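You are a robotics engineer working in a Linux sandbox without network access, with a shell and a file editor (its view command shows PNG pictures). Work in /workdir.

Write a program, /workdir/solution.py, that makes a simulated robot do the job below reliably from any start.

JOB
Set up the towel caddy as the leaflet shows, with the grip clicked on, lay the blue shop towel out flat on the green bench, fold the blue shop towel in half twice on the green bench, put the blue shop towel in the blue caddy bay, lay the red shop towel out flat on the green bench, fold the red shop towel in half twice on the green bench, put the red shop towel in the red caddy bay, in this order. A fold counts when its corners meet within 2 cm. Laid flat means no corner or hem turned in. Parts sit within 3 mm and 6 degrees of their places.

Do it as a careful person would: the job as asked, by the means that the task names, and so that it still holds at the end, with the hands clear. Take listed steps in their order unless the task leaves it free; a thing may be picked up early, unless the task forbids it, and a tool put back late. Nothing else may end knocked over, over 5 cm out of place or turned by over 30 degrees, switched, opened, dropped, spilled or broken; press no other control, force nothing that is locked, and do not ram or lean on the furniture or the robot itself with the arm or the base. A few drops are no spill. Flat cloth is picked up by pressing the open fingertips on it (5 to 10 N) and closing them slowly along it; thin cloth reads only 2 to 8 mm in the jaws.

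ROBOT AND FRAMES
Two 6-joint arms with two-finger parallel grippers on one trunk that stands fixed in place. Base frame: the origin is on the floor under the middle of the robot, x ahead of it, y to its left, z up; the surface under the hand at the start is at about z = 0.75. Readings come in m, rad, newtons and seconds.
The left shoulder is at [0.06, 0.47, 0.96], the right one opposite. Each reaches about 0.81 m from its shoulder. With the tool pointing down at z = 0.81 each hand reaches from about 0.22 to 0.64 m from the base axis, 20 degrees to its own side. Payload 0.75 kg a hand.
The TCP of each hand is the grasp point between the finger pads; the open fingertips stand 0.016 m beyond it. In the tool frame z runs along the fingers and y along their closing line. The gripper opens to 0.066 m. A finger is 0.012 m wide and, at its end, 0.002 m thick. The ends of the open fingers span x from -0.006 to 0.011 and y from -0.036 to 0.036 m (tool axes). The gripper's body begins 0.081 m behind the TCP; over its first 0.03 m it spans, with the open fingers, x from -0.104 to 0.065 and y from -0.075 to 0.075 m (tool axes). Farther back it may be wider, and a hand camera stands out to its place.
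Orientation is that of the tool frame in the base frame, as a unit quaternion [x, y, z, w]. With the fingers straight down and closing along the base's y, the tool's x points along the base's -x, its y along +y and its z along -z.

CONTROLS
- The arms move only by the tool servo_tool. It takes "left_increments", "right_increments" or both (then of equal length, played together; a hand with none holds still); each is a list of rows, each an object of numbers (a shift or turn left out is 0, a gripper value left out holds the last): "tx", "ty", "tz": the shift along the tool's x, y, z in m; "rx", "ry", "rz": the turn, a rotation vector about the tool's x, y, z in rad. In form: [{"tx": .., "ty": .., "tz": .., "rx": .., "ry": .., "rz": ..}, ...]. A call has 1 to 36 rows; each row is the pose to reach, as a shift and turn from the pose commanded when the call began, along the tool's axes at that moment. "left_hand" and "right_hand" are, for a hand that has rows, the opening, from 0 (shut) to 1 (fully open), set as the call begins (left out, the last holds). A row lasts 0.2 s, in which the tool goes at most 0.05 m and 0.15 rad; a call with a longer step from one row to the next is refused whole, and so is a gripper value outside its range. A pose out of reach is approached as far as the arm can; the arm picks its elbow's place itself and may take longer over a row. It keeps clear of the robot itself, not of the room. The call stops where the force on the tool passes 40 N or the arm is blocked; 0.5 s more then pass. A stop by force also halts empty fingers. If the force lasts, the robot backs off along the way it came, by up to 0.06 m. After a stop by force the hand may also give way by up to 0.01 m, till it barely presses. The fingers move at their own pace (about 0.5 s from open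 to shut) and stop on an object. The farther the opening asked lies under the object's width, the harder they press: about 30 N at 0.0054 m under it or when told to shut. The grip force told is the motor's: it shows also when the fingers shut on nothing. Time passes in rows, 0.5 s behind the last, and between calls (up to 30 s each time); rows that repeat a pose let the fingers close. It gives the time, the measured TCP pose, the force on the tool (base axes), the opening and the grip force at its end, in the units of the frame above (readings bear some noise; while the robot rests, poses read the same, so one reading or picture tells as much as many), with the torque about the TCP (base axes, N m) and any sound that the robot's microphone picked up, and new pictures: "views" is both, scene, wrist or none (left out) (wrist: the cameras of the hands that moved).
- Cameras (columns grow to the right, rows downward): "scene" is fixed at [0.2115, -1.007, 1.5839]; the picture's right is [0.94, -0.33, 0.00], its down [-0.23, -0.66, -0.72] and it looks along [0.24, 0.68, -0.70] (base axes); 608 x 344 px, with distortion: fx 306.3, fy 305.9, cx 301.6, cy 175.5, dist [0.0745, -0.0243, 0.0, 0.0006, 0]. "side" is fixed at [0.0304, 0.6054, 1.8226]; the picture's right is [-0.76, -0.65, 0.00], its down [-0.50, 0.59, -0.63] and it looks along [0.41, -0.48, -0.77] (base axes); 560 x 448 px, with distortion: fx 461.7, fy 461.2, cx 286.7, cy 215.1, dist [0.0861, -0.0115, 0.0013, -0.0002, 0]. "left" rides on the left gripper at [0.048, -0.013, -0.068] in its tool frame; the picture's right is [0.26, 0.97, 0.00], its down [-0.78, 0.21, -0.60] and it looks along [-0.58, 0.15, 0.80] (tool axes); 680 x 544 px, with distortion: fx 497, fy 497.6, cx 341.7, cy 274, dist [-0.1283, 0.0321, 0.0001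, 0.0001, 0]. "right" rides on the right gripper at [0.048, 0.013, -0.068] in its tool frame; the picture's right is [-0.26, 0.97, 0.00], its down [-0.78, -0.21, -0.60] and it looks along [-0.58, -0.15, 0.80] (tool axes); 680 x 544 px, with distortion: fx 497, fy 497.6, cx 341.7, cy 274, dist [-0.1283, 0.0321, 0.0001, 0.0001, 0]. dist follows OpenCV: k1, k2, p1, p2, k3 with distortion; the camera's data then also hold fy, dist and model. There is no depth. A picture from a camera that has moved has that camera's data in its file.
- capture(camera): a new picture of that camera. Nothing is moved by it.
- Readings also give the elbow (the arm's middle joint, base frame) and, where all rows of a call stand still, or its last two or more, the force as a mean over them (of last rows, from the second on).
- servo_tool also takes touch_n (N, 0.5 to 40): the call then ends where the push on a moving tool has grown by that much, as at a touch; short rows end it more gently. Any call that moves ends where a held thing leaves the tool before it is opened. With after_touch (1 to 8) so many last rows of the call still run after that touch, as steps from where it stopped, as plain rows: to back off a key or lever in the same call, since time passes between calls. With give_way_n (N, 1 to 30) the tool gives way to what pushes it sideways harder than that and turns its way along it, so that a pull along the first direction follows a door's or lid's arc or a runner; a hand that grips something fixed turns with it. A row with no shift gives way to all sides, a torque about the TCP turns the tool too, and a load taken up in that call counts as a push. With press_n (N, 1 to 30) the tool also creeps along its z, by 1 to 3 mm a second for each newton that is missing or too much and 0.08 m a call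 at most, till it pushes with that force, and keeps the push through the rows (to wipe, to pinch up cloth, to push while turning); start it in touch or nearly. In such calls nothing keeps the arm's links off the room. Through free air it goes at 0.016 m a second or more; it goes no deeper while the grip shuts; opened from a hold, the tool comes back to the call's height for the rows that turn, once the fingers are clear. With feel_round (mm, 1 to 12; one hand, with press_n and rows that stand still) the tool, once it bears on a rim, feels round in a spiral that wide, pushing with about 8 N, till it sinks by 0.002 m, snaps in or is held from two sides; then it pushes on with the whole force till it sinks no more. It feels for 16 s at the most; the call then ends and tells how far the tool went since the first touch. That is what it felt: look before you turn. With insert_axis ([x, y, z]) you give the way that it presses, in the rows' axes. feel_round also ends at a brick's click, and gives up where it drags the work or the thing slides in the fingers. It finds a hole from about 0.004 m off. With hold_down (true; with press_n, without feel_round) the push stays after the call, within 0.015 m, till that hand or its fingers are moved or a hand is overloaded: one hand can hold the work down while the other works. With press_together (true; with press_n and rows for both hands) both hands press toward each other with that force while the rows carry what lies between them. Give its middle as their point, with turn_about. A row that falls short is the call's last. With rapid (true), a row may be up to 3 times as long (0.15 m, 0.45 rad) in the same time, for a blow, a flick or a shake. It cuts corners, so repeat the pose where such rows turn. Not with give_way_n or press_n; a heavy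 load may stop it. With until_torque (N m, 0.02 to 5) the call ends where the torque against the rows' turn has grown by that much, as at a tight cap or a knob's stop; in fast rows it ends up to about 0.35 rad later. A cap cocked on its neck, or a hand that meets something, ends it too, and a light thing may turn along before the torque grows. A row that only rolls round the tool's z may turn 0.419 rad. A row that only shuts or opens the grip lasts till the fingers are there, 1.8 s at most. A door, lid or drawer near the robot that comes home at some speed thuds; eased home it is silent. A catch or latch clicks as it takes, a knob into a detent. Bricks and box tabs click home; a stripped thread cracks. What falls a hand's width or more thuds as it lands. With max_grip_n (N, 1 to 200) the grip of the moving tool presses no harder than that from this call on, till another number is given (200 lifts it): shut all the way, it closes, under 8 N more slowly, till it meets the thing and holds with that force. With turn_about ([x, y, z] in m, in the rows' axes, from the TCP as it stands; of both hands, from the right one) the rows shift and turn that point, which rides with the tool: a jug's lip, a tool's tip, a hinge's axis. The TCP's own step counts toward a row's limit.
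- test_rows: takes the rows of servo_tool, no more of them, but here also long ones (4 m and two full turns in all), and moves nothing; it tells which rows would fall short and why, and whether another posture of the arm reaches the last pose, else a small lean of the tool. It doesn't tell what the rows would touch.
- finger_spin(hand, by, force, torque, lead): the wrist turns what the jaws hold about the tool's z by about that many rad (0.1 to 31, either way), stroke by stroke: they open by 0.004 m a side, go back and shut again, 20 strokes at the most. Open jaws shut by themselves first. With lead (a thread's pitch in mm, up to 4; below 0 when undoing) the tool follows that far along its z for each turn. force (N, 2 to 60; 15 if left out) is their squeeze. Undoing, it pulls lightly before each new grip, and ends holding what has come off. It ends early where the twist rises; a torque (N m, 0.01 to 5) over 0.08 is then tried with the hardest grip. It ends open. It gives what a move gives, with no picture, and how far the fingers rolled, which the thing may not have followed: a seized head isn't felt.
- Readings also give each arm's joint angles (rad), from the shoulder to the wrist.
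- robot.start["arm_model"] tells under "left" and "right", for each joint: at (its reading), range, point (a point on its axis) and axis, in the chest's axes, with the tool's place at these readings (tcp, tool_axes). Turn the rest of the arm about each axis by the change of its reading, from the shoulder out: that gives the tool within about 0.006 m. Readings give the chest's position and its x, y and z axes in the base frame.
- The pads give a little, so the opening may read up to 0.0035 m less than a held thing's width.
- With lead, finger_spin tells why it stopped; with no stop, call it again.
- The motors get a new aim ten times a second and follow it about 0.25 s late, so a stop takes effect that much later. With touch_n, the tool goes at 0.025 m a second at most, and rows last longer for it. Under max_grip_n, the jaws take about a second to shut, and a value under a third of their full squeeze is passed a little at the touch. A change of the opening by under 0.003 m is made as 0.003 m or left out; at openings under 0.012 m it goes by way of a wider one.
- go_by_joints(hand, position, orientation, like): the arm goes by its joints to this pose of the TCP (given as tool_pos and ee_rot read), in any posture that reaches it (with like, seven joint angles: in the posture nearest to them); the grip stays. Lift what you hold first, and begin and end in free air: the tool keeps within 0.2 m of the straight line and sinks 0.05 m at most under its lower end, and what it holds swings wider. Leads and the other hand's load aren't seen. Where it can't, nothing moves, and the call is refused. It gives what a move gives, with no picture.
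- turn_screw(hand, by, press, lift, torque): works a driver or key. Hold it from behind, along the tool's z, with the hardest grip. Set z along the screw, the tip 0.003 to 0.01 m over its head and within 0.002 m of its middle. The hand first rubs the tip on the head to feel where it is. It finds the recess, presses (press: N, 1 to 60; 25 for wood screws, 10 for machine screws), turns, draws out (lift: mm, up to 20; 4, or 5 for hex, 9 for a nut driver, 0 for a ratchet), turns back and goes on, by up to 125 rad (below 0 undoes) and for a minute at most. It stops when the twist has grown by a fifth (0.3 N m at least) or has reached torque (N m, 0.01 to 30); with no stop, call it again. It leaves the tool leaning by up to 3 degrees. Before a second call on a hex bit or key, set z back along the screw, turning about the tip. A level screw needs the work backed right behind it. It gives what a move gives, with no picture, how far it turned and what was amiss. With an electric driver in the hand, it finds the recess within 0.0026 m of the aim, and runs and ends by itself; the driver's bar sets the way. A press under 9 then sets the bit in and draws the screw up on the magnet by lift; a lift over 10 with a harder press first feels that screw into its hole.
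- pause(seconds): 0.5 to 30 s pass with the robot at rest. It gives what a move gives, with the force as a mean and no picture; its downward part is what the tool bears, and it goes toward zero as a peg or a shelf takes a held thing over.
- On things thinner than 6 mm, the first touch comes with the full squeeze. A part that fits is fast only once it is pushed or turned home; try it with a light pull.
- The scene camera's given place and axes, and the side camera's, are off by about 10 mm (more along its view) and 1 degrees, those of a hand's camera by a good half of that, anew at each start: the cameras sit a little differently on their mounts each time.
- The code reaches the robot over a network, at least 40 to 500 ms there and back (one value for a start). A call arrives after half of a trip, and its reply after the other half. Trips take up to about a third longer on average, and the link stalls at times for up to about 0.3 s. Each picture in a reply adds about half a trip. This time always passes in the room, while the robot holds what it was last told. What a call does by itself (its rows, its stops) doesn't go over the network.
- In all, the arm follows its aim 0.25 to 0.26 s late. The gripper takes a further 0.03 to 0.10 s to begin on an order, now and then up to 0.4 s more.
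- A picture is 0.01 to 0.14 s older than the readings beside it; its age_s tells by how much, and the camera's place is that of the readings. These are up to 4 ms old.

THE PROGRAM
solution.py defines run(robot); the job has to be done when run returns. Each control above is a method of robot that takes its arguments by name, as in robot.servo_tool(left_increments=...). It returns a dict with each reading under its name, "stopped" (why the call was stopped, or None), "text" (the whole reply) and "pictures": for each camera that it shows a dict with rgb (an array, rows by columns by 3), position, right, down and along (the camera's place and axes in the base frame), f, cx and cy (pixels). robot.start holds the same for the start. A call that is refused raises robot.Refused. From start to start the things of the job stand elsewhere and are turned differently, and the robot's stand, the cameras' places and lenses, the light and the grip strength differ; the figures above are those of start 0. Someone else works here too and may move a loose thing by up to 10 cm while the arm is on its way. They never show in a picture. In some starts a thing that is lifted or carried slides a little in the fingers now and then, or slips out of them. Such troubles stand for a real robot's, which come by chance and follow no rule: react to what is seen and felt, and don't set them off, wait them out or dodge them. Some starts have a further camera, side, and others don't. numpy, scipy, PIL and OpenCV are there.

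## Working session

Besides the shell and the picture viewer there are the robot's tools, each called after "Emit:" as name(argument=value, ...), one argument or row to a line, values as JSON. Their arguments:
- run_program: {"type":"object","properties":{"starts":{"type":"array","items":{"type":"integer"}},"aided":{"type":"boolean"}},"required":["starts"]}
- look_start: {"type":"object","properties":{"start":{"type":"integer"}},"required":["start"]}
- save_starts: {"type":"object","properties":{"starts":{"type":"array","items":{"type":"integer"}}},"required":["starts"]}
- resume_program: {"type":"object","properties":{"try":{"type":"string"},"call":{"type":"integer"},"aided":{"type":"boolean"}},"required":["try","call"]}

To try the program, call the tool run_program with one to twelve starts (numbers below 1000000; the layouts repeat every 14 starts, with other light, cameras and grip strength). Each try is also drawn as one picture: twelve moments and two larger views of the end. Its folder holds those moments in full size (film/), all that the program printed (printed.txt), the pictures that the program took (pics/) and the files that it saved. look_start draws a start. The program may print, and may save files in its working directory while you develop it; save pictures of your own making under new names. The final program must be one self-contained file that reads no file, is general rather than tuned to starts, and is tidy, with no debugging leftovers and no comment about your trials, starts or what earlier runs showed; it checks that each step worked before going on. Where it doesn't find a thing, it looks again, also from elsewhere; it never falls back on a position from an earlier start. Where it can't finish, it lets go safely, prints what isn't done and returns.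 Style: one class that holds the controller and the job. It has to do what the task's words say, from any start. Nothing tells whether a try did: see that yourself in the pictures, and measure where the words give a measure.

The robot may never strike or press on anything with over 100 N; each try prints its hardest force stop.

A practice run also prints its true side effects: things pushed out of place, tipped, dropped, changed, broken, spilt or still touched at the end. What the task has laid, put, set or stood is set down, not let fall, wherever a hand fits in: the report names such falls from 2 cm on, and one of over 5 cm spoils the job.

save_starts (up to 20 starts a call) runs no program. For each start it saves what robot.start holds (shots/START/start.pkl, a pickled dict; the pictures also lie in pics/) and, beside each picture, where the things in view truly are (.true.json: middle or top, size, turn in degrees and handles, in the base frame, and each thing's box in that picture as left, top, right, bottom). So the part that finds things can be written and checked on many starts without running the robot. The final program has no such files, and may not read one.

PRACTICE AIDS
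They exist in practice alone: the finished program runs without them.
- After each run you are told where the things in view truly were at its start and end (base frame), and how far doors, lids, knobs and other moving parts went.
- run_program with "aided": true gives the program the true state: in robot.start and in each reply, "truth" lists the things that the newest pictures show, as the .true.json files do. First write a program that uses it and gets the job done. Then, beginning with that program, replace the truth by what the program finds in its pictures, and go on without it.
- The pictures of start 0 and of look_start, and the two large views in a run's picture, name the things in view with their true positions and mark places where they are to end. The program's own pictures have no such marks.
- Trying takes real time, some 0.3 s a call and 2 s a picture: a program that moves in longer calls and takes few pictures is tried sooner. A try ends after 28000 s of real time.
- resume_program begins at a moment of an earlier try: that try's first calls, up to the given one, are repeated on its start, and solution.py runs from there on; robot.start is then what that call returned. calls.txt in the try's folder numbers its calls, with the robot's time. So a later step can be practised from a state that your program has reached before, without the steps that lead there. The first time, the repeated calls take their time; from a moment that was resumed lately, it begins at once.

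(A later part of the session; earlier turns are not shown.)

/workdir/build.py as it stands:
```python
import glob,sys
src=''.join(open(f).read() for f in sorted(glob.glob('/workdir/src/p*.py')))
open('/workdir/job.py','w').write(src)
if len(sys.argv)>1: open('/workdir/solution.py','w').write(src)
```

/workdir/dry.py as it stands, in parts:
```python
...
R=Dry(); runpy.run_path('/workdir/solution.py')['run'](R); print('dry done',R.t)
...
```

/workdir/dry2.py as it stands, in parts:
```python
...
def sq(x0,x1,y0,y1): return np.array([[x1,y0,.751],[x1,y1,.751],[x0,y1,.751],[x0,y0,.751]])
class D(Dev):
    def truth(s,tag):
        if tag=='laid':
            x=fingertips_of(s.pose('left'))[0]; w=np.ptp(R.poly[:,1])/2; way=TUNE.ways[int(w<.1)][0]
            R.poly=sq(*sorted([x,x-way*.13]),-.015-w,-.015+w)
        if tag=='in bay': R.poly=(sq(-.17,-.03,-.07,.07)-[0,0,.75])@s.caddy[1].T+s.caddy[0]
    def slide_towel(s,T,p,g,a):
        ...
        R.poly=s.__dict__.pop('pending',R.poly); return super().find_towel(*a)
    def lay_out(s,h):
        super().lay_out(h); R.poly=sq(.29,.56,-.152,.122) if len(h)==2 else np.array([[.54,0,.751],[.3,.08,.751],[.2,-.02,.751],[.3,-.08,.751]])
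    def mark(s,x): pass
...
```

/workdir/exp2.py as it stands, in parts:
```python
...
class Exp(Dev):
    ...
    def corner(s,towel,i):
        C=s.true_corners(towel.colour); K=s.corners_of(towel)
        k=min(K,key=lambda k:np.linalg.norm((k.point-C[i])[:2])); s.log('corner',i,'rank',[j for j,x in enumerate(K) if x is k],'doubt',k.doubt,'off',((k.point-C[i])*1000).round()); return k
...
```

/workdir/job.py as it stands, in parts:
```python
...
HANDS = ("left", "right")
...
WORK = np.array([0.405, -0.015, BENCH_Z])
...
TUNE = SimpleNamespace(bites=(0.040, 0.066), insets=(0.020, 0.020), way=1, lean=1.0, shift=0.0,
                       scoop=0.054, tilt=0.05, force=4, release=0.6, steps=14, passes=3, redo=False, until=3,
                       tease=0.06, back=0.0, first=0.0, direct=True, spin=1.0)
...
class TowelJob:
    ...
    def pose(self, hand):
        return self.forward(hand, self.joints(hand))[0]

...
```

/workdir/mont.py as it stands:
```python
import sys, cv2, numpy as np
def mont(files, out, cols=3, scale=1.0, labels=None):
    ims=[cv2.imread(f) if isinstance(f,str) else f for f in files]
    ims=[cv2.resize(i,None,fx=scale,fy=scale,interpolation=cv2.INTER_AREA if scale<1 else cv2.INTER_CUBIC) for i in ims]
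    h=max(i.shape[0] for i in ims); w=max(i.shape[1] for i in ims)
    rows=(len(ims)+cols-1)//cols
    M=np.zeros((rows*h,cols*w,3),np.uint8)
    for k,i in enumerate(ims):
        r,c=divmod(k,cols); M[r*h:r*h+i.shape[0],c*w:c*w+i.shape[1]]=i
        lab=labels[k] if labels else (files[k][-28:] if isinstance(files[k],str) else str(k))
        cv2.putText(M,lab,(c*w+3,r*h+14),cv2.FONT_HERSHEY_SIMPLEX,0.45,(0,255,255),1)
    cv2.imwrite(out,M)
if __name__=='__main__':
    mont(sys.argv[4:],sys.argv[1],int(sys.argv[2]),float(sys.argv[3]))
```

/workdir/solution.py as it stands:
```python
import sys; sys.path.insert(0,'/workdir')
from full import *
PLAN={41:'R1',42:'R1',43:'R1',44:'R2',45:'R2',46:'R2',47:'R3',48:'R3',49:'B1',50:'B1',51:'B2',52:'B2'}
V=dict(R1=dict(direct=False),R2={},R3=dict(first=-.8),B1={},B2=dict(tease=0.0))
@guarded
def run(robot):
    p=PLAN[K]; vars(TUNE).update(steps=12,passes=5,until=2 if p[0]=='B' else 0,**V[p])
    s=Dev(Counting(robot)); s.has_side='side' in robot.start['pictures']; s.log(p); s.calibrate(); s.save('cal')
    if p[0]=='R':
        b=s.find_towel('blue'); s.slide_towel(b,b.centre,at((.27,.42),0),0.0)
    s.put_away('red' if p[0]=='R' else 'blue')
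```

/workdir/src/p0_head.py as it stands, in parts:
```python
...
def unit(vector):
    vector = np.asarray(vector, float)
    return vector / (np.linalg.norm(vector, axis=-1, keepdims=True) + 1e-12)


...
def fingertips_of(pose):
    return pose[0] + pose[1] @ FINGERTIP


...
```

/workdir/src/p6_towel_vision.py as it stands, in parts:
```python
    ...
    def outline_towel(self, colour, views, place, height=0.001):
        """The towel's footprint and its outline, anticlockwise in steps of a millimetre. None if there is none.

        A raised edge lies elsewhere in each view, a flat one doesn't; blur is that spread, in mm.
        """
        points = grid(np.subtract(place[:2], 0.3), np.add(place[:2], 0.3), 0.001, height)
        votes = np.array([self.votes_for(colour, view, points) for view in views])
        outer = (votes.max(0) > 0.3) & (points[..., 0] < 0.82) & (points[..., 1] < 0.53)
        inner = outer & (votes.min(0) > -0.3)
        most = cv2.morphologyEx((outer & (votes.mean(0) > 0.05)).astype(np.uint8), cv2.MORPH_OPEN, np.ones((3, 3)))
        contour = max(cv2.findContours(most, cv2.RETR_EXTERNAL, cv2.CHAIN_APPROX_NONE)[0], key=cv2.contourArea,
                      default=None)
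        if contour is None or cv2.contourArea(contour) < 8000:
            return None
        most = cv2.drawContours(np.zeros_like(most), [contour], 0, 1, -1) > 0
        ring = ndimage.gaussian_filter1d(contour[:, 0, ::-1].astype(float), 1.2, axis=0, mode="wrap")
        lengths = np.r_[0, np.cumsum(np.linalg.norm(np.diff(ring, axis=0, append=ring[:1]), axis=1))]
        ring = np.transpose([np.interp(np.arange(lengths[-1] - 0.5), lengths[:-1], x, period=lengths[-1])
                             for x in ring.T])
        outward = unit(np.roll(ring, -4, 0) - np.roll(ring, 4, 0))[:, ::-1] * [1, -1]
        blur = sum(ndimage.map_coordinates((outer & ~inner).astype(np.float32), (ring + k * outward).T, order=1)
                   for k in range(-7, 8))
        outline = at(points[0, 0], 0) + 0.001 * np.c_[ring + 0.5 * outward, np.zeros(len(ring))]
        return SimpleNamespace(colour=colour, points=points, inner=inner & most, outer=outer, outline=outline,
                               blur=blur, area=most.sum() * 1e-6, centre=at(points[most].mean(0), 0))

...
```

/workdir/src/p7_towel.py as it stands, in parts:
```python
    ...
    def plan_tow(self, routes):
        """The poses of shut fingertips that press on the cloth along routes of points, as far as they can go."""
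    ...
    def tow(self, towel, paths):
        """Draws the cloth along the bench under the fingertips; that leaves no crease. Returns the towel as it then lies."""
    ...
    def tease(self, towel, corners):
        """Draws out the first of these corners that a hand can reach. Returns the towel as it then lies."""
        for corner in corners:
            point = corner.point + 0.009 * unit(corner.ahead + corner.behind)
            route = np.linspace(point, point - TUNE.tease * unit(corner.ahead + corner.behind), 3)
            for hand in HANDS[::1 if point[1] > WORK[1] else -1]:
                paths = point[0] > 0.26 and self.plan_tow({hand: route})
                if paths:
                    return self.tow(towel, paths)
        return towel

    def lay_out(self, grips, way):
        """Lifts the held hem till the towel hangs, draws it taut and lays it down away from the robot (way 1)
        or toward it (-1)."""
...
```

```bash
cd /workdir && python3 - <<'E'
s=open('dry2.py').read()
s=s.replace("""        if tag=='laid':
            x=fingertips_of(s.pose('left'))[0]; w=np.ptp(R.poly[:,1])/2; way=TUNE.ways[int(w<.1)][0]
            R.poly=sq(*sorted([x,x-way*.13]),-.015-w,-.015+w)
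""","""        if tag=='hanging':
            w=np.ptp(R.poly[:,1])/2; s.pending=sq(.37,.50,-.015-w,-.015+w) if w<.1 else sq(.27,.40,-.015-w,-.015+w)
""").replace("def lay_out(s,h):\n        super().lay_out(h)","def lay_out(s,h,w):\n        super().lay_out(h,w)")
open('dry2.py','w').write(s)
E
time python3 dry2.py 2>&1 | cut -c1-170 | grep -v saved | tail -50
```

```text
[13 14s] SEEN blue area 0.224 sides [210, 56, 216, 45] blur [0.0, 0.0, 0.0, 0.1] doubt [0.0, 0.1, 0.2, 0.4, 1.5] TRUE [[[320, 310, 1], [263, 245, 1], [245, 111, 1], [380,
[13 14s] STATE blue None
[21 23s] slide left 13 0.0 0.0 0.0
[31 39s] SEEN blue area 0.224 sides [208, 57, 215, 46] blur [0.0, 0.0, 0.0, 0.0] doubt [0.0, 0.1, 0.1, 0.3, 1.6] TRUE [[[320, 310, 1], [263, 245, 1], [245, 111, 1], [380,
[31 39s] STATE blue None
[31 39s] pairs [[0.361, [0.413, 0.106], [0.348, -0.111]], [0.468, [0.482, -0.0], [0.348, -0.111]], [0.668, [0.369, 0.0971], [0.348, -0.111]]]
[39 49s] pinched [[[-6.0, 4.8, -13.8], 0.002, 0.2], [[-6.6, -5.6, -12.5], 0.002, 0.2]]
[41 52s] taut 113.2 114.7
[42 54s] taut 119.2 120.8
[43 55s] taut 125.2 126.6
[44 56s] taut 126.0 125.9
[45 58s] hanging 126.0 [0.002, 0.002]
[58 78s] SEEN blue area 0.978 sides [268, 273, 269, 273] blur [0.0, 0.0, 0.0, 0.0] doubt [0.0, 0.0, 0.0, 0.0, 4.2] TRUE [[[320, 310, 1], [263, 245, 1], [245, 111, 1], [38
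[58 78s] STATE blue 0
[58 78s] smooth [0.35, 0.2]
[71 93s] swept [[[2.6, -3.7, 12.4], 0.064], [[2.3, 4.0, 11.8], 0.064]]
[80 104s] SEEN blue area 0.978 sides [269, 273, 269, 273] blur [0.0, 0.0, 0.0, 0.0] doubt [0.0, 0.0, 0.1, 0.1, 4.5] TRUE [[[320, 310, 1], [263, 245, 1], [245, 111, 1], [3
[80 104s] STATE blue 0
[80 104s] smooth [0.35, 0.35]
[93 119s] swept [[[1.3, 0.859, -0.79], 0.064], [[1.4, -0.779, -0.868], 0.064]]
[102 131s] SEEN blue area 0.978 sides [269, 273, 269, 273] blur [0.0, 0.0, 0.0, 0.0] doubt [0.0, 0.0, 0.0, 0.1, 4.5] TRUE [[[320, 310, 1], [263, 245, 1], [245, 111, 1], [
[102 131s] STATE blue 0
[102 131s] spans 135.1 135.9 30.8 [422.5, 102.5, 750.0]
[102 131s] spans 135.7 135.2 31.0 [422.5, -132.5, 750.0]
[110 141s] pinched [[[-7.2, 5.2, -14.3], 0.002, 0.35], [[-7.3, -4.7, -13.5], 0.002, 0.35]]
[113 149s] widths [0.002, 0.002]
[132 174s] SEEN blue area 0.473 sides [129, 273, 129, 273] blur [0.0, 0.0, 0.0, 0.0] doubt [0.0, 0.0, 0.0, 0.0, 3.7] TRUE [[[320, 310, 1], [263, 245, 1], [245, 111, 1], [
[132 174s] STATE blue 1
[132 174s] spans 137.2 137.8 30.6 [289.6, -15.1, 750.0]
[132 174s] spans 137.6 137.4 31.1 [380.6, -15.1, 750.0]
[138 181s] slide left 13 -89.8 0.012 0.0146
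[148 197s] SEEN blue area 0.471 sides [274, 128, 273, 128] blur [0.0, 0.1, 0.0, 0.0] doubt [0.0, 0.0, 0.1, 0.1, 3.5] TRUE [[[320, 310, 1], [263, 245, 1], [245, 111, 1], [
[148 197s] STATE blue 1
[148 197s] spans 137.4 136.8 31.6 [405.0, 30.6, 750.0]
[148 197s] spans 137.5 137.5 31.1 [405.4, -60.4, 750.0]
[156 207s] pinched [[[-3.1, 2.2, -12.3], 0.002, 0.55], [[-2.7, -2.0, -11.7], 0.002, 0.6]]
[159 215s] widths [0.002, 0.002]
[170 230s] SEEN blue area 0.225 sides [129, 129, 129, 129] blur [0.1, 0.0, 0.0, 0.0] doubt [0.0, 0.0, 0.0, 0.0, 4.5] TRUE [[[320, 310, 1], [263, 245, 1], [245, 111, 1], [
[170 230s] STATE blue 2
[173 234s] stage -1.5 [133.5, 155.5, 0.0] True
[179 241s] slide right 13 -85.7 0.012 0.015
[187 252s] SEEN blue area 0.226 sides [130, 129, 130, 129] blur [0.0, 0.0, 0.0, 0.0] doubt [0.0, 0.0, 0.1, 0.1] TRUE [[[320, 310, 1], [263, 245, 1], [245, 111, 1], [380, 
[187 252s] STATE blue 2
[189 254s] stage -0.00826 [-0.0029, 0.0496, 0.0] True
[200 267s] swept [[[5.1, 6.8, 12.0], 0.002]]
[202 273s] width 0.002
[209 282s] SEEN blue area 0.244 sides [135, 134, 134, 134] blur [0.5, 2.1, 0.3, 2.0] doubt [0.6, 0.6, 0.6, 0.6] TRUE [[[320, 310, 1], [263, 245, 1], [245, 111, 1], [380, 

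real	0m11.538s
user	0m15.496s
sys	0m0.613s
```

```bash
cd /workdir && python3 - <<'E'
p='src/p7_towel.py'; s=open(p).read()
def rep(a,b,n=1):
    global s
    assert s.count(a)==n,(a,s.count(a)); s=s.replace(a,b)
rep("""        for corner in corners:
            point = corner.point + 0.009 * unit(corner.ahead + corner.behind)
            route = np.linspace(point, point - TUNE.tease * unit(corner.ahead + corner.behind), 3)
            for hand in HANDS[::1 if point[1] > WORK[1] else -1]:
                paths = point[0] > 0.26 and self.plan_tow({hand: route})
                if paths:
                    return self.tow(towel, paths)
        return towel
""","""        for corner in corners:
            outward = -unit(corner.ahead + corner.behind)
            route = corner.point + np.outer([-0.009, 0.02, 0.05], outward)
            ahead = np.linalg.norm(towel.points - corner.point - 0.04 * outward, axis=2) < 0.025
            if towel.ground[ahead].mean() > 0.85 and route[0][0] > 0.26:
                for hand in HANDS[::1 if corner.point[1] > WORK[1] else -1]:
                    paths = self.plan_tow({hand: route})
                    if paths:
                        return self.tow(towel, paths)
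        return towel
""")
open(p,'w').write(s)
p='src/p6_towel_vision.py'; s=open(p).read()
rep("""outer=outer, outline=outline,
                               blur=blur, area""","""outer=outer, outline=outline,
                               ground=votes.min(0) < -0.5, blur=blur, area""")
open(p,'w').write(s)
s=open('solution.py').read()
rep("B1={},B2=dict(tease=0.0)","B1=dict(first=.7),B2={}")
open('solution.py','w').write(s)
E
python3 build.py; python3 dry2.py 2>&1 | cut -c1-120 | grep -v saved | head -8
```

```text
[13 14s] SEEN blue area 0.224 sides [210, 56, 216, 45] blur [0.0, 0.0, 0.0, 0.1] doubt [0.0, 0.1, 0.2, 0.4, 1.5] TRUE [[
[13 14s] STATE blue None
[21 23s] slide left 13 0.0 0.0 0.0
[31 39s] SEEN blue area 0.224 sides [208, 57, 215, 46] blur [0.0, 0.0, 0.0, 0.0] doubt [0.0, 0.1, 0.1, 0.3, 1.6] TRUE [[
[31 39s] STATE blue None
[31 39s] pairs [[0.361, [0.413, 0.106], [0.348, -0.111]], [0.468, [0.482, -0.0], [0.348, -0.111]], [0.668, [0.369, 0.097
[39 49s] pinched [[[-6.0, 4.8, -13.8], 0.002, 0.2], [[-6.6, -5.6, -12.5], 0.002, 0.2]]
[41 52s] taut 113.2 114.7
```

Emit:
run_program(
  starts=[41,42,43,44,45,46,47,48,49,50,51,52],
  aided=true,
)

```text
start 41: the program ran to its end; ended at 459 s after 240 calls; force stops 1, the hardest at 40 N; side effects: none; picture: runs/055_start41/film.png
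truly, at the start (base frame, m): towel caddy middle [0.405, -0.38, 0.772], turned -97.0 degrees; caddy divider middle [0.594, -0.403, 0.792], turned -97.0 degrees; blue name clip middle [0.268, -0.363, 0.776], turned -97.0 degrees; red name clip middle [0.363, -0.374, 0.776], turned -97.0 degrees; divider grip middle [0.455, -0.386, 0.769], turned -97.0 degrees; blue shop towel middle [0.297, 0.231, 0.768], its own corners [[0.32, 0.31, 0.751], [0.263, 0.245, 0.751], [0.245, 0.111, 0.751], [0.38, 0.222, 0.751]], 24% lying open; green bench top [0.52, -0.05, 0.75], turned -90.0 degrees; blue caddy bay top [0.306, -0.367, 0.756], turned -97.0 degrees; red shop towel middle [0.499, 0.257, 0.767], its own corners [[0.396, 0.22, 0.752], [0.456, 0.223, 0.751], [0.594, 0.3, 0.751], [0.478, 0.359, 0.751]], 28% lying open; red caddy bay top [0.498, -0.391, 0.756], turned -97.0 degrees; towel caddy leaflet middle [0.746, -0.374, 0.883], turned -91.0 degrees
truly, at the end (base frame, m): towel caddy middle [0.405, -0.38, 0.772], turned -97.0 degrees; caddy divider middle [0.594, -0.403, 0.792], turned -97.0 degrees; blue name clip middle [0.268, -0.363, 0.776], turned -97.0 degrees; red name clip middle [0.363, -0.374, 0.776], turned -97.0 degrees; divider grip middle [0.455, -0.386, 0.769], turned -97.0 degrees; blue shop towel middle [0.271, 0.44, 0.761], its own corners [[0.291, 0.521, 0.751], [0.237, 0.456, 0.752], [0.218, 0.323, 0.751], [0.365, 0.418, 0.751]], 27% lying open; green bench top [0.52, -0.05, 0.75], turned -90.0 degrees; blue caddy bay top [0.306, -0.367, 0.756], turned -97.0 degrees; red shop towel middle [0.443, 0.067, 0.759], its own corners [[0.486, 0.101, 0.766], [0.562, 0.103, 0.753], [0.379, 0.136, 0.751], [0.287, 0.106, 0.751]], 43% lying open; red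 caddy bay top [0.498, -0.391, 0.756], turned -97.0 degrees; mug middle [0.39, -0.77, 0.972], turned -120.0 degrees; mug middle [0.57, -0.75, 0.972], turned -160.0 degrees
FAILED see log

start 42: the program ran to its end; ended at 401 s after 240 calls; force stops 0; side effects: none; picture: runs/055_start42/film.png
truly, at the start (base frame, m): towel caddy middle [0.417, -0.388, 0.772], turned -86.0 degrees; caddy divider middle [0.607, -0.374, 0.792], turned -86.0 degrees; blue name clip middle [0.28, -0.398, 0.776], turned -86.0 degrees; red name clip middle [0.375, -0.391, 0.776], turned -86.0 degrees; divider grip middle [0.467, -0.384, 0.769], turned -86.0 degrees; blue shop towel middle [0.297, 0.231, 0.768], its own corners [[0.32, 0.31, 0.751], [0.263, 0.245, 0.751], [0.245, 0.111, 0.751], [0.38, 0.222, 0.751]], 24% lying open; green bench top [0.52, -0.05, 0.75], turned -90.0 degrees; blue caddy bay top [0.318, -0.395, 0.756], turned -86.0 degrees; red shop towel middle [0.499, 0.257, 0.767], its own corners [[0.396, 0.22, 0.752], [0.456, 0.223, 0.751], [0.594, 0.3, 0.751], [0.478, 0.359, 0.751]], 28% lying open; red caddy bay top [0.511, -0.381, 0.756], turned -86.0 degrees
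truly, at the end (base frame, m): towel caddy middle [0.417, -0.388, 0.772], turned -86.0 degrees; caddy divider middle [0.607, -0.374, 0.792], turned -86.0 degrees; blue name clip middle [0.28, -0.398, 0.776], turned -86.0 degrees; red name clip middle [0.375, -0.391, 0.776], turned -86.0 degrees; divider grip middle [0.467, -0.384, 0.769], turned -86.0 degrees; blue shop towel middle [0.271, 0.438, 0.761], its own corners [[0.29, 0.519, 0.751], [0.237, 0.452, 0.751], [0.221, 0.318, 0.751], [0.364, 0.419, 0.751]], 27% lying open; green bench top [0.52, -0.05, 0.75], turned -90.0 degrees; blue caddy bay top [0.318, -0.395, 0.756], turned -86.0 degrees; red shop towel middle [0.372, -0.029, 0.752], its own corners [[0.229, -0.158, 0.751], [0.494, -0.172, 0.761], [0.513, 0.098, 0.763], [0.248, 0.117, 0.751]], 97% lying open; red caddy bay top [0.511, -0.381, 0.756], turned -86.0 degrees; mug middle [0.39, -0.77, 0.972], turned -120.0 degrees; mug middle [0.57, -0.75, 0.972], turned -160.0 degrees

start 43: the program ran to its end; ended at 401 s after 240 calls; force stops 0; side effects: none; picture: runs/055_start43/film.png
truly, at the start (base frame, m): towel caddy middle [0.417, -0.382, 0.772], turned -82.0 degrees; caddy divider middle [0.605, -0.355, 0.792], turned -82.0 degrees; blue name clip middle [0.28, -0.401, 0.776], turned -82.0 degrees; red name clip middle [0.375, -0.388, 0.776], turned -82.0 degrees; divider grip middle [0.466, -0.375, 0.769], turned -82.0 degrees; blue shop towel middle [0.296, 0.231, 0.768], its own corners [[0.32, 0.31, 0.751], [0.263, 0.245, 0.751], [0.245, 0.111, 0.751], [0.38, 0.222, 0.751]], 24% lying open; green bench top [0.52, -0.05, 0.75], turned -90.0 degrees; blue caddy bay top [0.318, -0.396, 0.756], turned -82.0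 degrees; red shop towel middle [0.499, 0.257, 0.767], its own corners [[0.396, 0.221, 0.752], [0.456, 0.223, 0.751], [0.594, 0.3, 0.751], [0.478, 0.359, 0.751]], 28% lying open; red caddy bay top [0.51, -0.369, 0.756], turned -82.0 degrees; towel caddy leaflet middle [0.759, -0.38, 0.883], turned -90.0 degrees
truly, at the end (base frame, m): towel caddy middle [0.417, -0.382, 0.772], turned -82.0 degrees; caddy divider middle [0.605, -0.355, 0.792], turned -82.0 degrees; blue name clip middle [0.28, -0.401, 0.776], turned -82.0 degrees; red name clip middle [0.375, -0.388, 0.776], turned -82.0 degrees; divider grip middle [0.466, -0.375, 0.769], turned -82.0 degrees; blue shop towel middle [0.261, 0.443, 0.761], its own corners [[0.282, 0.523, 0.751], [0.227, 0.458, 0.752], [0.207, 0.325, 0.751], [0.354, 0.421, 0.751]], 27% lying open; green bench top [0.52, -0.05, 0.75], turned -90.0 degrees; blue caddy bay top [0.318, -0.396, 0.756], turned -82.0 degrees; red shop towel middle [0.366, -0.025, 0.752], its own corners [[0.233, -0.158, 0.752], [0.495, -0.165, 0.755], [0.505, 0.109, 0.751], [0.237, 0.114, 0.752]], 97% lying open; red caddy bay top [0.51, -0.369, 0.756], turned -82.0 degrees; mug middle [0.39, -0.77, 0.972], turned -120.0 degrees; mug middle [0.57, -0.75, 0.972], turned -160.0 degrees

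start 44: the program ran to its end; ended at 428 s after 250 calls; force stops 1, the hardest at 40 N; side effects: none; picture: runs/055_start44/film.png
truly, at the start (base frame, m): towel caddy middle [0.427, -0.388, 0.772], turned -96.0 degrees; caddy divider middle [0.616, -0.407, 0.792], turned -96.0 degrees; blue name clip middle [0.29, -0.374, 0.776], turned -96.0 degrees; red name clip middle [0.385, -0.383, 0.776], turned -96.0 degrees; divider grip middle [0.477, -0.393, 0.769], turned -96.0 degrees; blue shop towel middle [0.296, 0.231, 0.768], its own corners [[0.32, 0.31, 0.751], [0.263, 0.245, 0.751], [0.245, 0.111, 0.751], [0.38, 0.222, 0.751]], 24% lying open; green bench top [0.52, -0.05, 0.75], turned -90.0 degrees; blue caddy bay top [0.328, -0.377, 0.756], turned -96.0 degrees; red shop towel middle [0.499, 0.257, 0.767], its own corners [[0.396, 0.221, 0.752], [0.456, 0.223, 0.751], [0.594, 0.3, 0.751], [0.478, 0.359, 0.751]], 28% lying open; red caddy bay top [0.521, -0.398, 0.756], turned -96.0 degrees; mug middle [0.39, -0.77, 0.972], turned -120.0 degrees; towel caddy leaflet middle [0.759, -0.38, 0.883], turned -90.0 degrees; mug middle [0.57, -0.75, 0.972], turned -160.0 degrees
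truly, at the end (base frame, m): towel caddy middle [0.427, -0.388, 0.772], turned -96.0 degrees; caddy divider middle [0.616, -0.407, 0.792], turned -96.0 degrees; blue name clip middle [0.29, -0.374, 0.776], turned -96.0 degrees; red name clip middle [0.385, -0.383, 0.776], turned -96.0 degrees; divider grip middle [0.477, -0.393, 0.769], turned -96.0 degrees; blue shop towel middle [0.271, 0.44, 0.76], its own corners [[0.292, 0.521, 0.751], [0.239, 0.455, 0.752], [0.222, 0.322, 0.751], [0.362, 0.425, 0.751]], 26% lying open; green bench top [0.52, -0.05, 0.75], turned -90.0 degrees; blue caddy bay top [0.328, -0.377, 0.756], turned -96.0 degrees; red shop towel middle [0.409, -0.033, 0.755], its own corners [[0.288, -0.15, 0.752], [0.534, -0.147, 0.772], [0.471, -0.027, 0.752], [0.293, 0.118, 0.754]], 73% lying open; red caddy bay top [0.521, -0.398, 0.756], turned -96.0 degrees; mug middle [0.39, -0.77, 0.972], turned -120.0 degrees; mug middle [0.57, -0.75, 0.972], turned -160.0 degrees
FAILED see log

start 45: the program ran to its end; ended at 272 s after 164 calls; force stops 0; side effects: none; picture: runs/055_start45/film.png
truly, at the start (base frame, m): towel caddy middle [0.408, -0.375, 0.772], turned -91.0 degrees; caddy divider middle [0.598, -0.376, 0.792], turned -91.0 degrees; blue name clip middle [0.27, -0.373, 0.776], turned -91.0 degrees; red name clip middle [0.366, -0.374, 0.776], turned -91.0 degrees; divider grip middle [0.458, -0.375, 0.769], turned -91.0 degrees; blue shop towel middle [0.297, 0.231, 0.768], its own corners [[0.32, 0.31, 0.751], [0.263, 0.245, 0.751], [0.245, 0.111, 0.751], [0.38, 0.222, 0.751]], 24% lying open; green bench top [0.52, -0.05, 0.75], turned -90.0 degrees; blue caddy bay top [0.308, -0.374, 0.756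], turned -91.0 degrees; red shop towel middle [0.499, 0.257, 0.767], its own corners [[0.396, 0.22, 0.752], [0.456, 0.223, 0.751], [0.594, 0.3, 0.751], [0.478, 0.359, 0.751]], 28% lying open; red caddy bay top [0.502, -0.376, 0.756], turned -91.0 degrees
truly, at the end (base frame, m): towel caddy middle [0.408, -0.375, 0.772], turned -91.0 degrees; caddy divider middle [0.598, -0.376, 0.792], turned -91.0 degrees; blue name clip middle [0.27, -0.373, 0.776], turned -91.0 degrees; red name clip middle [0.366, -0.374, 0.776], turned -91.0 degrees; divider grip middle [0.458, -0.375, 0.769], turned -91.0 degrees; blue shop towel middle [0.268, 0.435, 0.761], its own corners [[0.287, 0.515, 0.751], [0.233, 0.449, 0.751], [0.216, 0.317, 0.751], [0.361, 0.416, 0.751]], 27% lying open; green bench top [0.52, -0.05, 0.75], turned -90.0 degrees; blue caddy bay top [0.308, -0.374, 0.756], turned -91.0 degrees; red shop towel middle [0.371, -0.024, 0.752], its own corners [[0.22, -0.141, 0.768], [0.482, -0.176, 0.757], [0.525, 0.095, 0.757], [0.256, 0.126, 0.755]], 96% lying open; red caddy bay top [0.502, -0.376, 0.756], turned -91.0 degrees; mug middle [0.39, -0.77, 0.972], turned -120.0 degrees; mug middle [0.57, -0.75, 0.972], turned -160.0 degrees

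start 46: the program ran to its end; ended at 395 s after 240 calls; force stops 0; side effects: none; picture: runs/055_start46/film.png
truly, at the start (base frame, m): towel caddy middle [0.429, -0.403, 0.772], turned -94.0 degrees; caddy divider middle [0.618, -0.418, 0.792], turned -94.0 degrees; blue name clip middle [0.291, -0.393, 0.776], turned -94.0 degrees; red name clip middle [0.387, -0.4, 0.776], turned -94.0 degrees; divider grip middle [0.479, -0.407, 0.769], turned -94.0 degrees; blue shop towel middle [0.296, 0.231, 0.768], its own corners [[0.32, 0.31, 0.751], [0.263, 0.245, 0.751], [0.245, 0.111, 0.751], [0.38, 0.222, 0.751]], 24% lying open; green bench top [0.52, -0.05, 0.75], turned -90.0 degrees; blue caddy bay top [0.329, -0.396, 0.756], turned -94.0 degrees; red shop towel middle [0.499, 0.257, 0.767], its own corners [[0.396, 0.221, 0.752], [0.456, 0.223, 0.751], [0.594, 0.3, 0.751], [0.478, 0.359, 0.751]], 28% lying open; red caddy bay top [0.523, -0.41, 0.756], turned -94.0 degrees; towel caddy leaflet middle [0.759, -0.38, 0.883], turned -90.0 degrees
truly, at the end (base frame, m): towel caddy middle [0.429, -0.403, 0.772], turned -94.0 degrees; caddy divider middle [0.618, -0.418, 0.792], turned -94.0 degrees; blue name clip middle [0.291, -0.393, 0.776], turned -94.0 degrees; red name clip middle [0.387, -0.4, 0.776], turned -94.0 degrees; divider grip middle [0.479, -0.407, 0.769], turned -94.0 degrees; blue shop towel middle [0.271, 0.444, 0.761], its own corners [[0.291, 0.522, 0.751], [0.236, 0.459, 0.751], [0.218, 0.326, 0.751], [0.363, 0.421, 0.751]], 27% lying open; green bench top [0.52, -0.05, 0.75], turned -90.0 degrees; blue caddy bay top [0.329, -0.396, 0.756], turned -94.0 degrees; red shop towel middle [0.412, 0.008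, 0.755], its own corners [[0.227, 0.069, 0.766], [0.402, -0.012, 0.751], [0.585, -0.073, 0.758], [0.415, -0.005, 0.758]], 61% lying open; red caddy bay top [0.523, -0.41, 0.756], turned -94.0 degrees; mug middle [0.39, -0.77, 0.972], turned -120.0 degrees; mug middle [0.57, -0.75, 0.972], turned -160.0 degrees
FAILED see log

start 47: the program ran to its end; ended at 392 s after 242 calls; force stops 0; side effects: none; picture: runs/055_start47/film.png
truly, at the start (base frame, m): towel caddy middle [0.402, -0.376, 0.772], turned -94.0 degrees; caddy divider middle [0.591, -0.388, 0.792], turned -94.0 degrees; blue name clip middle [0.264, -0.368, 0.776], turned -94.0 degrees; red name clip middle [0.36, -0.374, 0.776], turned -94.0 degrees; divider grip middle [0.452, -0.38, 0.769], turned -94.0 degrees; blue shop towel middle [0.297, 0.231, 0.768], its own corners [[0.32, 0.31, 0.751], [0.263, 0.245, 0.751], [0.245, 0.111, 0.751], [0.38, 0.222, 0.751]], 24% lying open; green bench top [0.52, -0.05, 0.75], turned -90.0 degrees; blue caddy bay top [0.302, -0.37, 0.756], turned -94.0 degrees; red shop towel middle [0.499, 0.257, 0.767], its own corners [[0.396, 0.22, 0.752], [0.456, 0.223, 0.751], [0.594, 0.3, 0.751], [0.478, 0.359, 0.751]], 28% lying open; red caddy bay top [0.495, -0.382, 0.756], turned -94.0 degrees; towel caddy leaflet middle [0.759, -0.38, 0.883], turned -90.0 degrees; mug middle [0.39, -0.77, 0.972], turned -120.0 degrees
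truly, at the end (base frame, m): towel caddy middle [0.402, -0.376, 0.772], turned -94.0 degrees; caddy divider middle [0.591, -0.388, 0.792], turned -94.0 degrees; blue name clip middle [0.264, -0.368, 0.776], turned -94.0 degrees; red name clip middle [0.36, -0.374, 0.776], turned -94.0 degrees; divider grip middle [0.452, -0.38, 0.769], turned -94.0 degrees; blue shop towel middle [0.274, 0.438, 0.761], its own corners [[0.294, 0.52, 0.751], [0.242, 0.452, 0.751], [0.223, 0.318, 0.751], [0.367, 0.418, 0.751]], 27% lying open; green bench top [0.52, -0.05, 0.75], turned -90.0 degrees; blue caddy bay top [0.302, -0.37, 0.756], turned -94.0 degrees; red shop towel middle [0.38, -0.007, 0.754], its own corners [[0.249, 0.127, 0.751], [0.258, -0.141, 0.758], [0.528, -0.124, 0.766], [0.442, 0.112, 0.769]], 84% lying open; red caddy bay top [0.495, -0.382, 0.756], turned -94.0 degrees; mug middle [0.39, -0.77, 0.972], turned -120.0 degrees; mug middle [0.57, -0.75, 0.972], turned -160.0 degrees
FAILED see log

start 48: the program ran to its end; ended at 331 s after 204 calls; force stops 0; side effects: none; picture: runs/055_start48/film.png
truly, at the start (base frame, m): towel caddy middle [0.406, -0.4, 0.772], turned -89.0 degrees; caddy divider middle [0.596, -0.398, 0.792], turned -89.0 degrees; blue name clip middle [0.268, -0.401, 0.776], turned -89.0 degrees; red name clip middle [0.364, -0.4, 0.776], turned -89.0 degrees; divider grip middle [0.456, -0.399, 0.769], turned -89.0 degrees; blue shop towel middle [0.297, 0.231, 0.768], its own corners [[0.32, 0.31, 0.751], [0.263, 0.245, 0.751], [0.245, 0.111, 0.751], [0.38, 0.222, 0.751]], 24% lying open; green bench top [0.52, -0.05, 0.75], turned -90.0 degrees; blue caddy bay top [0.306, -0.401, 0.756],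 turned -89.0 degrees; red shop towel middle [0.499, 0.257, 0.767], its own corners [[0.396, 0.22, 0.752], [0.456, 0.223, 0.751], [0.594, 0.3, 0.751], [0.478, 0.359, 0.751]], 28% lying open; red caddy bay top [0.5, -0.399, 0.756], turned -89.0 degrees; towel caddy leaflet middle [0.739, -0.416, 0.883], turned -91.0 degrees
truly, at the end (base frame, m): towel caddy middle [0.406, -0.4, 0.772], turned -89.0 degrees; caddy divider middle [0.596, -0.398, 0.792], turned -89.0 degrees; blue name clip middle [0.268, -0.401, 0.776], turned -89.0 degrees; red name clip middle [0.364, -0.4, 0.776], turned -89.0 degrees; divider grip middle [0.456, -0.399, 0.769], turned -89.0 degrees; blue shop towel middle [0.265, 0.438, 0.761], its own corners [[0.287, 0.517, 0.751], [0.23, 0.452, 0.751], [0.213, 0.319, 0.751], [0.355, 0.421, 0.751]], 26% lying open; green bench top [0.52, -0.05, 0.75], turned -90.0 degrees; blue caddy bay top [0.306, -0.401, 0.756], turned -89.0 degrees; red shop towel middle [0.384, 0.045, 0.756], its own corners [[0.51, 0.185, 0.76], [0.343, 0.084, 0.752], [0.242, -0.072, 0.758], [0.501, -0.083, 0.755]], 73% lying open; red caddy bay top [0.5, -0.399, 0.756], turned -89.0 degrees; mug middle [0.39, -0.77, 0.972], turned -120.0 degrees
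FAILED see log

start 49: the program ran to its end; ended at 413 s after 207 calls; force stops 1, the hardest at 40 N; side effects: none; picture: runs/055_start49/film.png
truly, at the start (base frame, m): towel caddy middle [0.423, -0.407, 0.772], turned -100.0 degrees; caddy divider middle [0.61, -0.44, 0.792], turned -100.0 degrees; blue name clip middle [0.287, -0.384, 0.776], turned -100.0 degrees; red name clip middle [0.381, -0.4, 0.776], turned -100.0 degrees; divider grip middle [0.472, -0.416, 0.769], turned -100.0 degrees; blue shop towel middle [0.296, 0.231, 0.768], its own corners [[0.32, 0.31, 0.751], [0.263, 0.245, 0.751], [0.245, 0.111, 0.751], [0.38, 0.222, 0.751]], 24% lying open; green bench top [0.52, -0.05, 0.75], turned -90.0 degrees; blue caddy bay top [0.324, -0.391, 0.756], turned -100.0 degrees; red shop towel middle [0.499, 0.257, 0.767], its own corners [[0.396, 0.221, 0.752], [0.456, 0.223, 0.751], [0.594, 0.3, 0.751], [0.478, 0.359, 0.751]], 28% lying open; red caddy bay top [0.515, -0.423, 0.756], turned -100.0 degrees
truly, at the end (base frame, m): towel caddy middle [0.423, -0.407, 0.772], turned -100.0 degrees; caddy divider middle [0.61, -0.44, 0.792], turned -100.0 degrees; blue name clip middle [0.287, -0.384, 0.776], turned -100.0 degrees; red name clip middle [0.381, -0.4, 0.776], turned -100.0 degrees; divider grip middle [0.472, -0.416, 0.769], turned -100.0 degrees; blue shop towel middle [0.474, -0.004, 0.755], its own corners [[0.415, 0.065, 0.758], [0.409, 0.06, 0.758], [0.413, 0.061, 0.751], [0.426, 0.066, 0.765]], 25% lying open; green bench top [0.52, -0.05, 0.75], turned -90.0 degrees; blue caddy bay top [0.324, -0.391, 0.756], turned -100.0 degrees; red shop towel middle [0.499, 0.257, 0.767], its own corners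 [[0.396, 0.221, 0.752], [0.456, 0.223, 0.751], [0.594, 0.3, 0.751], [0.478, 0.359, 0.751]], 28% lying open; red caddy bay top [0.515, -0.423, 0.756], turned -100.0 degrees; mug middle [0.39, -0.77, 0.972], turned -120.0 degrees; mug middle [0.57, -0.75, 0.972], turned -160.0 degrees

start 50: the program ran to its end; ended at 422 s after 273 calls; force stops 1, the hardest at 40 N; side effects: none; picture: runs/055_start50/film.png
truly, at the start (base frame, m): towel caddy middle [0.422, -0.39, 0.772], turned -95.0 degrees; caddy divider middle [0.611, -0.407, 0.792], turned -95.0 degrees; blue name clip middle [0.285, -0.377, 0.776], turned -95.0 degrees; red name clip middle [0.38, -0.386, 0.776], turned -95.0 degrees; divider grip middle [0.472, -0.394, 0.769], turned -95.0 degrees; blue shop towel middle [0.296, 0.231, 0.768], its own corners [[0.32, 0.31, 0.751], [0.263, 0.245, 0.751], [0.245, 0.111, 0.751], [0.38, 0.222, 0.751]], 24% lying open; green bench top [0.52, -0.05, 0.75], turned -90.0 degrees; blue caddy bay top [0.323, -0.381, 0.756], turned -95.0 degrees; red shop towel middle [0.499, 0.257, 0.767], its own corners [[0.396, 0.221, 0.752], [0.456, 0.223, 0.751], [0.594, 0.3, 0.751], [0.478, 0.359, 0.751]], 28% lying open; red caddy bay top [0.516, -0.398, 0.756], turned -95.0 degrees; towel caddy leaflet middle [0.759, -0.38, 0.883], turned -90.0 degrees
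truly, at the end (base frame, m): towel caddy middle [0.422, -0.39, 0.772], turned -95.0 degrees; caddy divider middle [0.611, -0.407, 0.792], turned -95.0 degrees; blue name clip middle [0.285, -0.377, 0.776], turned -95.0 degrees; red name clip middle [0.38, -0.386, 0.776], turned -95.0 degrees; divider grip middle [0.472, -0.394, 0.769], turned -95.0 degrees; blue shop towel middle [0.484, -0.012, 0.756], its own corners [[0.42, -0.077, 0.758], [0.419, -0.065, 0.751], [0.42, -0.083, 0.755], [0.399, -0.053, 0.758]], 27% lying open; green bench top [0.52, -0.05, 0.75], turned -90.0 degrees; blue caddy bay top [0.323, -0.381, 0.756], turned -95.0 degrees; red shop towel middle [0.499, 0.257, 0.767], its own corners [[0.396, 0.221, 0.752], [0.456, 0.223, 0.751], [0.594, 0.3, 0.751], [0.478, 0.359, 0.751]], 28% lying open; red caddy bay top [0.516, -0.398, 0.756], turned -95.0 degrees; mug middle [0.39, -0.77, 0.972], turned -120.0 degrees; mug middle [0.57, -0.75, 0.972], turned -160.0 degrees

start 51: the program ran to its end; ended at 483 s after 287 calls; force stops 0; side effects: none; picture: runs/055_start51/film.png
truly, at the start (base frame, m): towel caddy middle [0.417, -0.402, 0.772], turned -100.0 degrees; caddy divider middle [0.604, -0.435, 0.792], turned -100.0 degrees; blue name clip middle [0.281, -0.378, 0.776], turned -100.0 degrees; red name clip middle [0.375, -0.395, 0.776], turned -100.0 degrees; divider grip middle [0.466, -0.411, 0.769], turned -100.0 degrees; blue shop towel middle [0.297, 0.231, 0.768], its own corners [[0.32, 0.31, 0.751], [0.263, 0.245, 0.751], [0.245, 0.111, 0.751], [0.38, 0.222, 0.751]], 24% lying open; green bench top [0.52, -0.05, 0.75], turned -90.0 degrees; blue caddy bay top [0.318, -0.385, 0.756], turned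 -100.0 degrees; red shop towel middle [0.499, 0.257, 0.767], its own corners [[0.396, 0.22, 0.752], [0.456, 0.223, 0.751], [0.594, 0.3, 0.751], [0.478, 0.359, 0.751]], 28% lying open; red caddy bay top [0.509, -0.418, 0.756], turned -100.0 degrees; towel caddy leaflet middle [0.756, -0.386, 0.883], turned -90.0 degrees
truly, at the end (base frame, m): towel caddy middle [0.417, -0.402, 0.772], turned -100.0 degrees; caddy divider middle [0.604, -0.435, 0.792], turned -100.0 degrees; blue name clip middle [0.281, -0.378, 0.776], turned -100.0 degrees; red name clip middle [0.375, -0.395, 0.776], turned -100.0 degrees; divider grip middle [0.466, -0.411, 0.769], turned -100.0 degrees; blue shop towel middle [0.482, -0.021, 0.756], its own corners [[0.4, 0.036, 0.753], [0.423, 0.041, 0.751], [0.418, 0.04, 0.757], [0.429, 0.048, 0.758]], 26% lying open; green bench top [0.52, -0.05, 0.75], turned -90.0 degrees; blue caddy bay top [0.318, -0.385, 0.756], turned -100.0 degrees; red shop towel middle [0.499, 0.257, 0.767], its own corners [[0.396, 0.22, 0.752], [0.456, 0.223, 0.751], [0.594, 0.3, 0.751], [0.478, 0.359, 0.751]], 28% lying open; red caddy bay top [0.509, -0.418, 0.756], turned -100.0 degrees; mug middle [0.39, -0.77, 0.972], turned -120.0 degrees; mug middle [0.57, -0.75, 0.972], turned -160.0 degrees

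start 52: the program ran to its end; ended at 278 s after 168 calls; force stops 0; side effects: none; picture: runs/055_start52/film.png
truly, at the start (base frame, m): towel caddy middle [0.414, -0.405, 0.772], turned -104.0 degrees; caddy divider middle [0.599, -0.45, 0.792], turned -104.0 degrees; blue name clip middle [0.28, -0.373, 0.776], turned -104.0 degrees; red name clip middle [0.374, -0.396, 0.776], turned -104.0 degrees; divider grip middle [0.463, -0.417, 0.769], turned -104.0 degrees; blue shop towel middle [0.297, 0.231, 0.768], its own corners [[0.32, 0.31, 0.751], [0.263, 0.245, 0.751], [0.245, 0.111, 0.751], [0.38, 0.222, 0.751]], 24% lying open; green bench top [0.52, -0.05, 0.75], turned -90.0 degrees; blue caddy bay top [0.317, -0.382, 0.756], turned -104.0 degrees; red shop towel middle [0.499, 0.257, 0.767], its own corners [[0.396, 0.22, 0.752], [0.456, 0.223, 0.751], [0.594, 0.3, 0.751], [0.478, 0.359, 0.751]], 28% lying open; red caddy bay top [0.506, -0.427, 0.756], turned -104.0 degrees; towel caddy leaflet middle [0.759, -0.38, 0.883], turned -90.0 degrees
truly, at the end (base frame, m): towel caddy middle [0.414, -0.405, 0.772], turned -104.0 degrees; caddy divider middle [0.599, -0.45, 0.792], turned -104.0 degrees; blue name clip middle [0.28, -0.373, 0.776], turned -104.0 degrees; red name clip middle [0.374, -0.396, 0.776], turned -104.0 degrees; divider grip middle [0.463, -0.417, 0.769], turned -104.0 degrees; blue shop towel middle [0.428, 0.022, 0.761], its own corners [[0.405, 0.114, 0.751], [0.37, 0.019, 0.751], [0.489, -0.148, 0.755], [0.482, 0.121, 0.751]], 40% lying open; green bench top [0.52, -0.05, 0.75], turned -90.0 degrees; blue caddy bay top [0.317, -0.382, 0.756], turned -104.0 degrees; red shop towel middle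 [0.499, 0.257, 0.767], its own corners [[0.396, 0.22, 0.752], [0.456, 0.223, 0.751], [0.594, 0.3, 0.751], [0.478, 0.359, 0.751]], 28% lying open; red caddy bay top [0.506, -0.427, 0.756], turned -104.0 degrees; mug middle [0.39, -0.77, 0.972], turned -120.0 degrees; mug middle [0.57, -0.75, 0.972], turned -160.0 degrees
FAILED see log
```

```bash
cd /workdir; python3 - <<'E'
import glob,os,re
from mont import mont
import numpy as np
fs=[];L=[]
for k in range(41,49):
    a=sorted(glob.glob(f'runs/055_start{k}/o_*'))[4:11]
    fs+=a+[np.zeros((400,400,3),np.uint8)]*(7-len(a)); L+=[f[14:-4] for f in a]+['']*(7-len(a))
mont(fs,'v/a.png',7,0.62,L)
E
```

```text
(no output)
```

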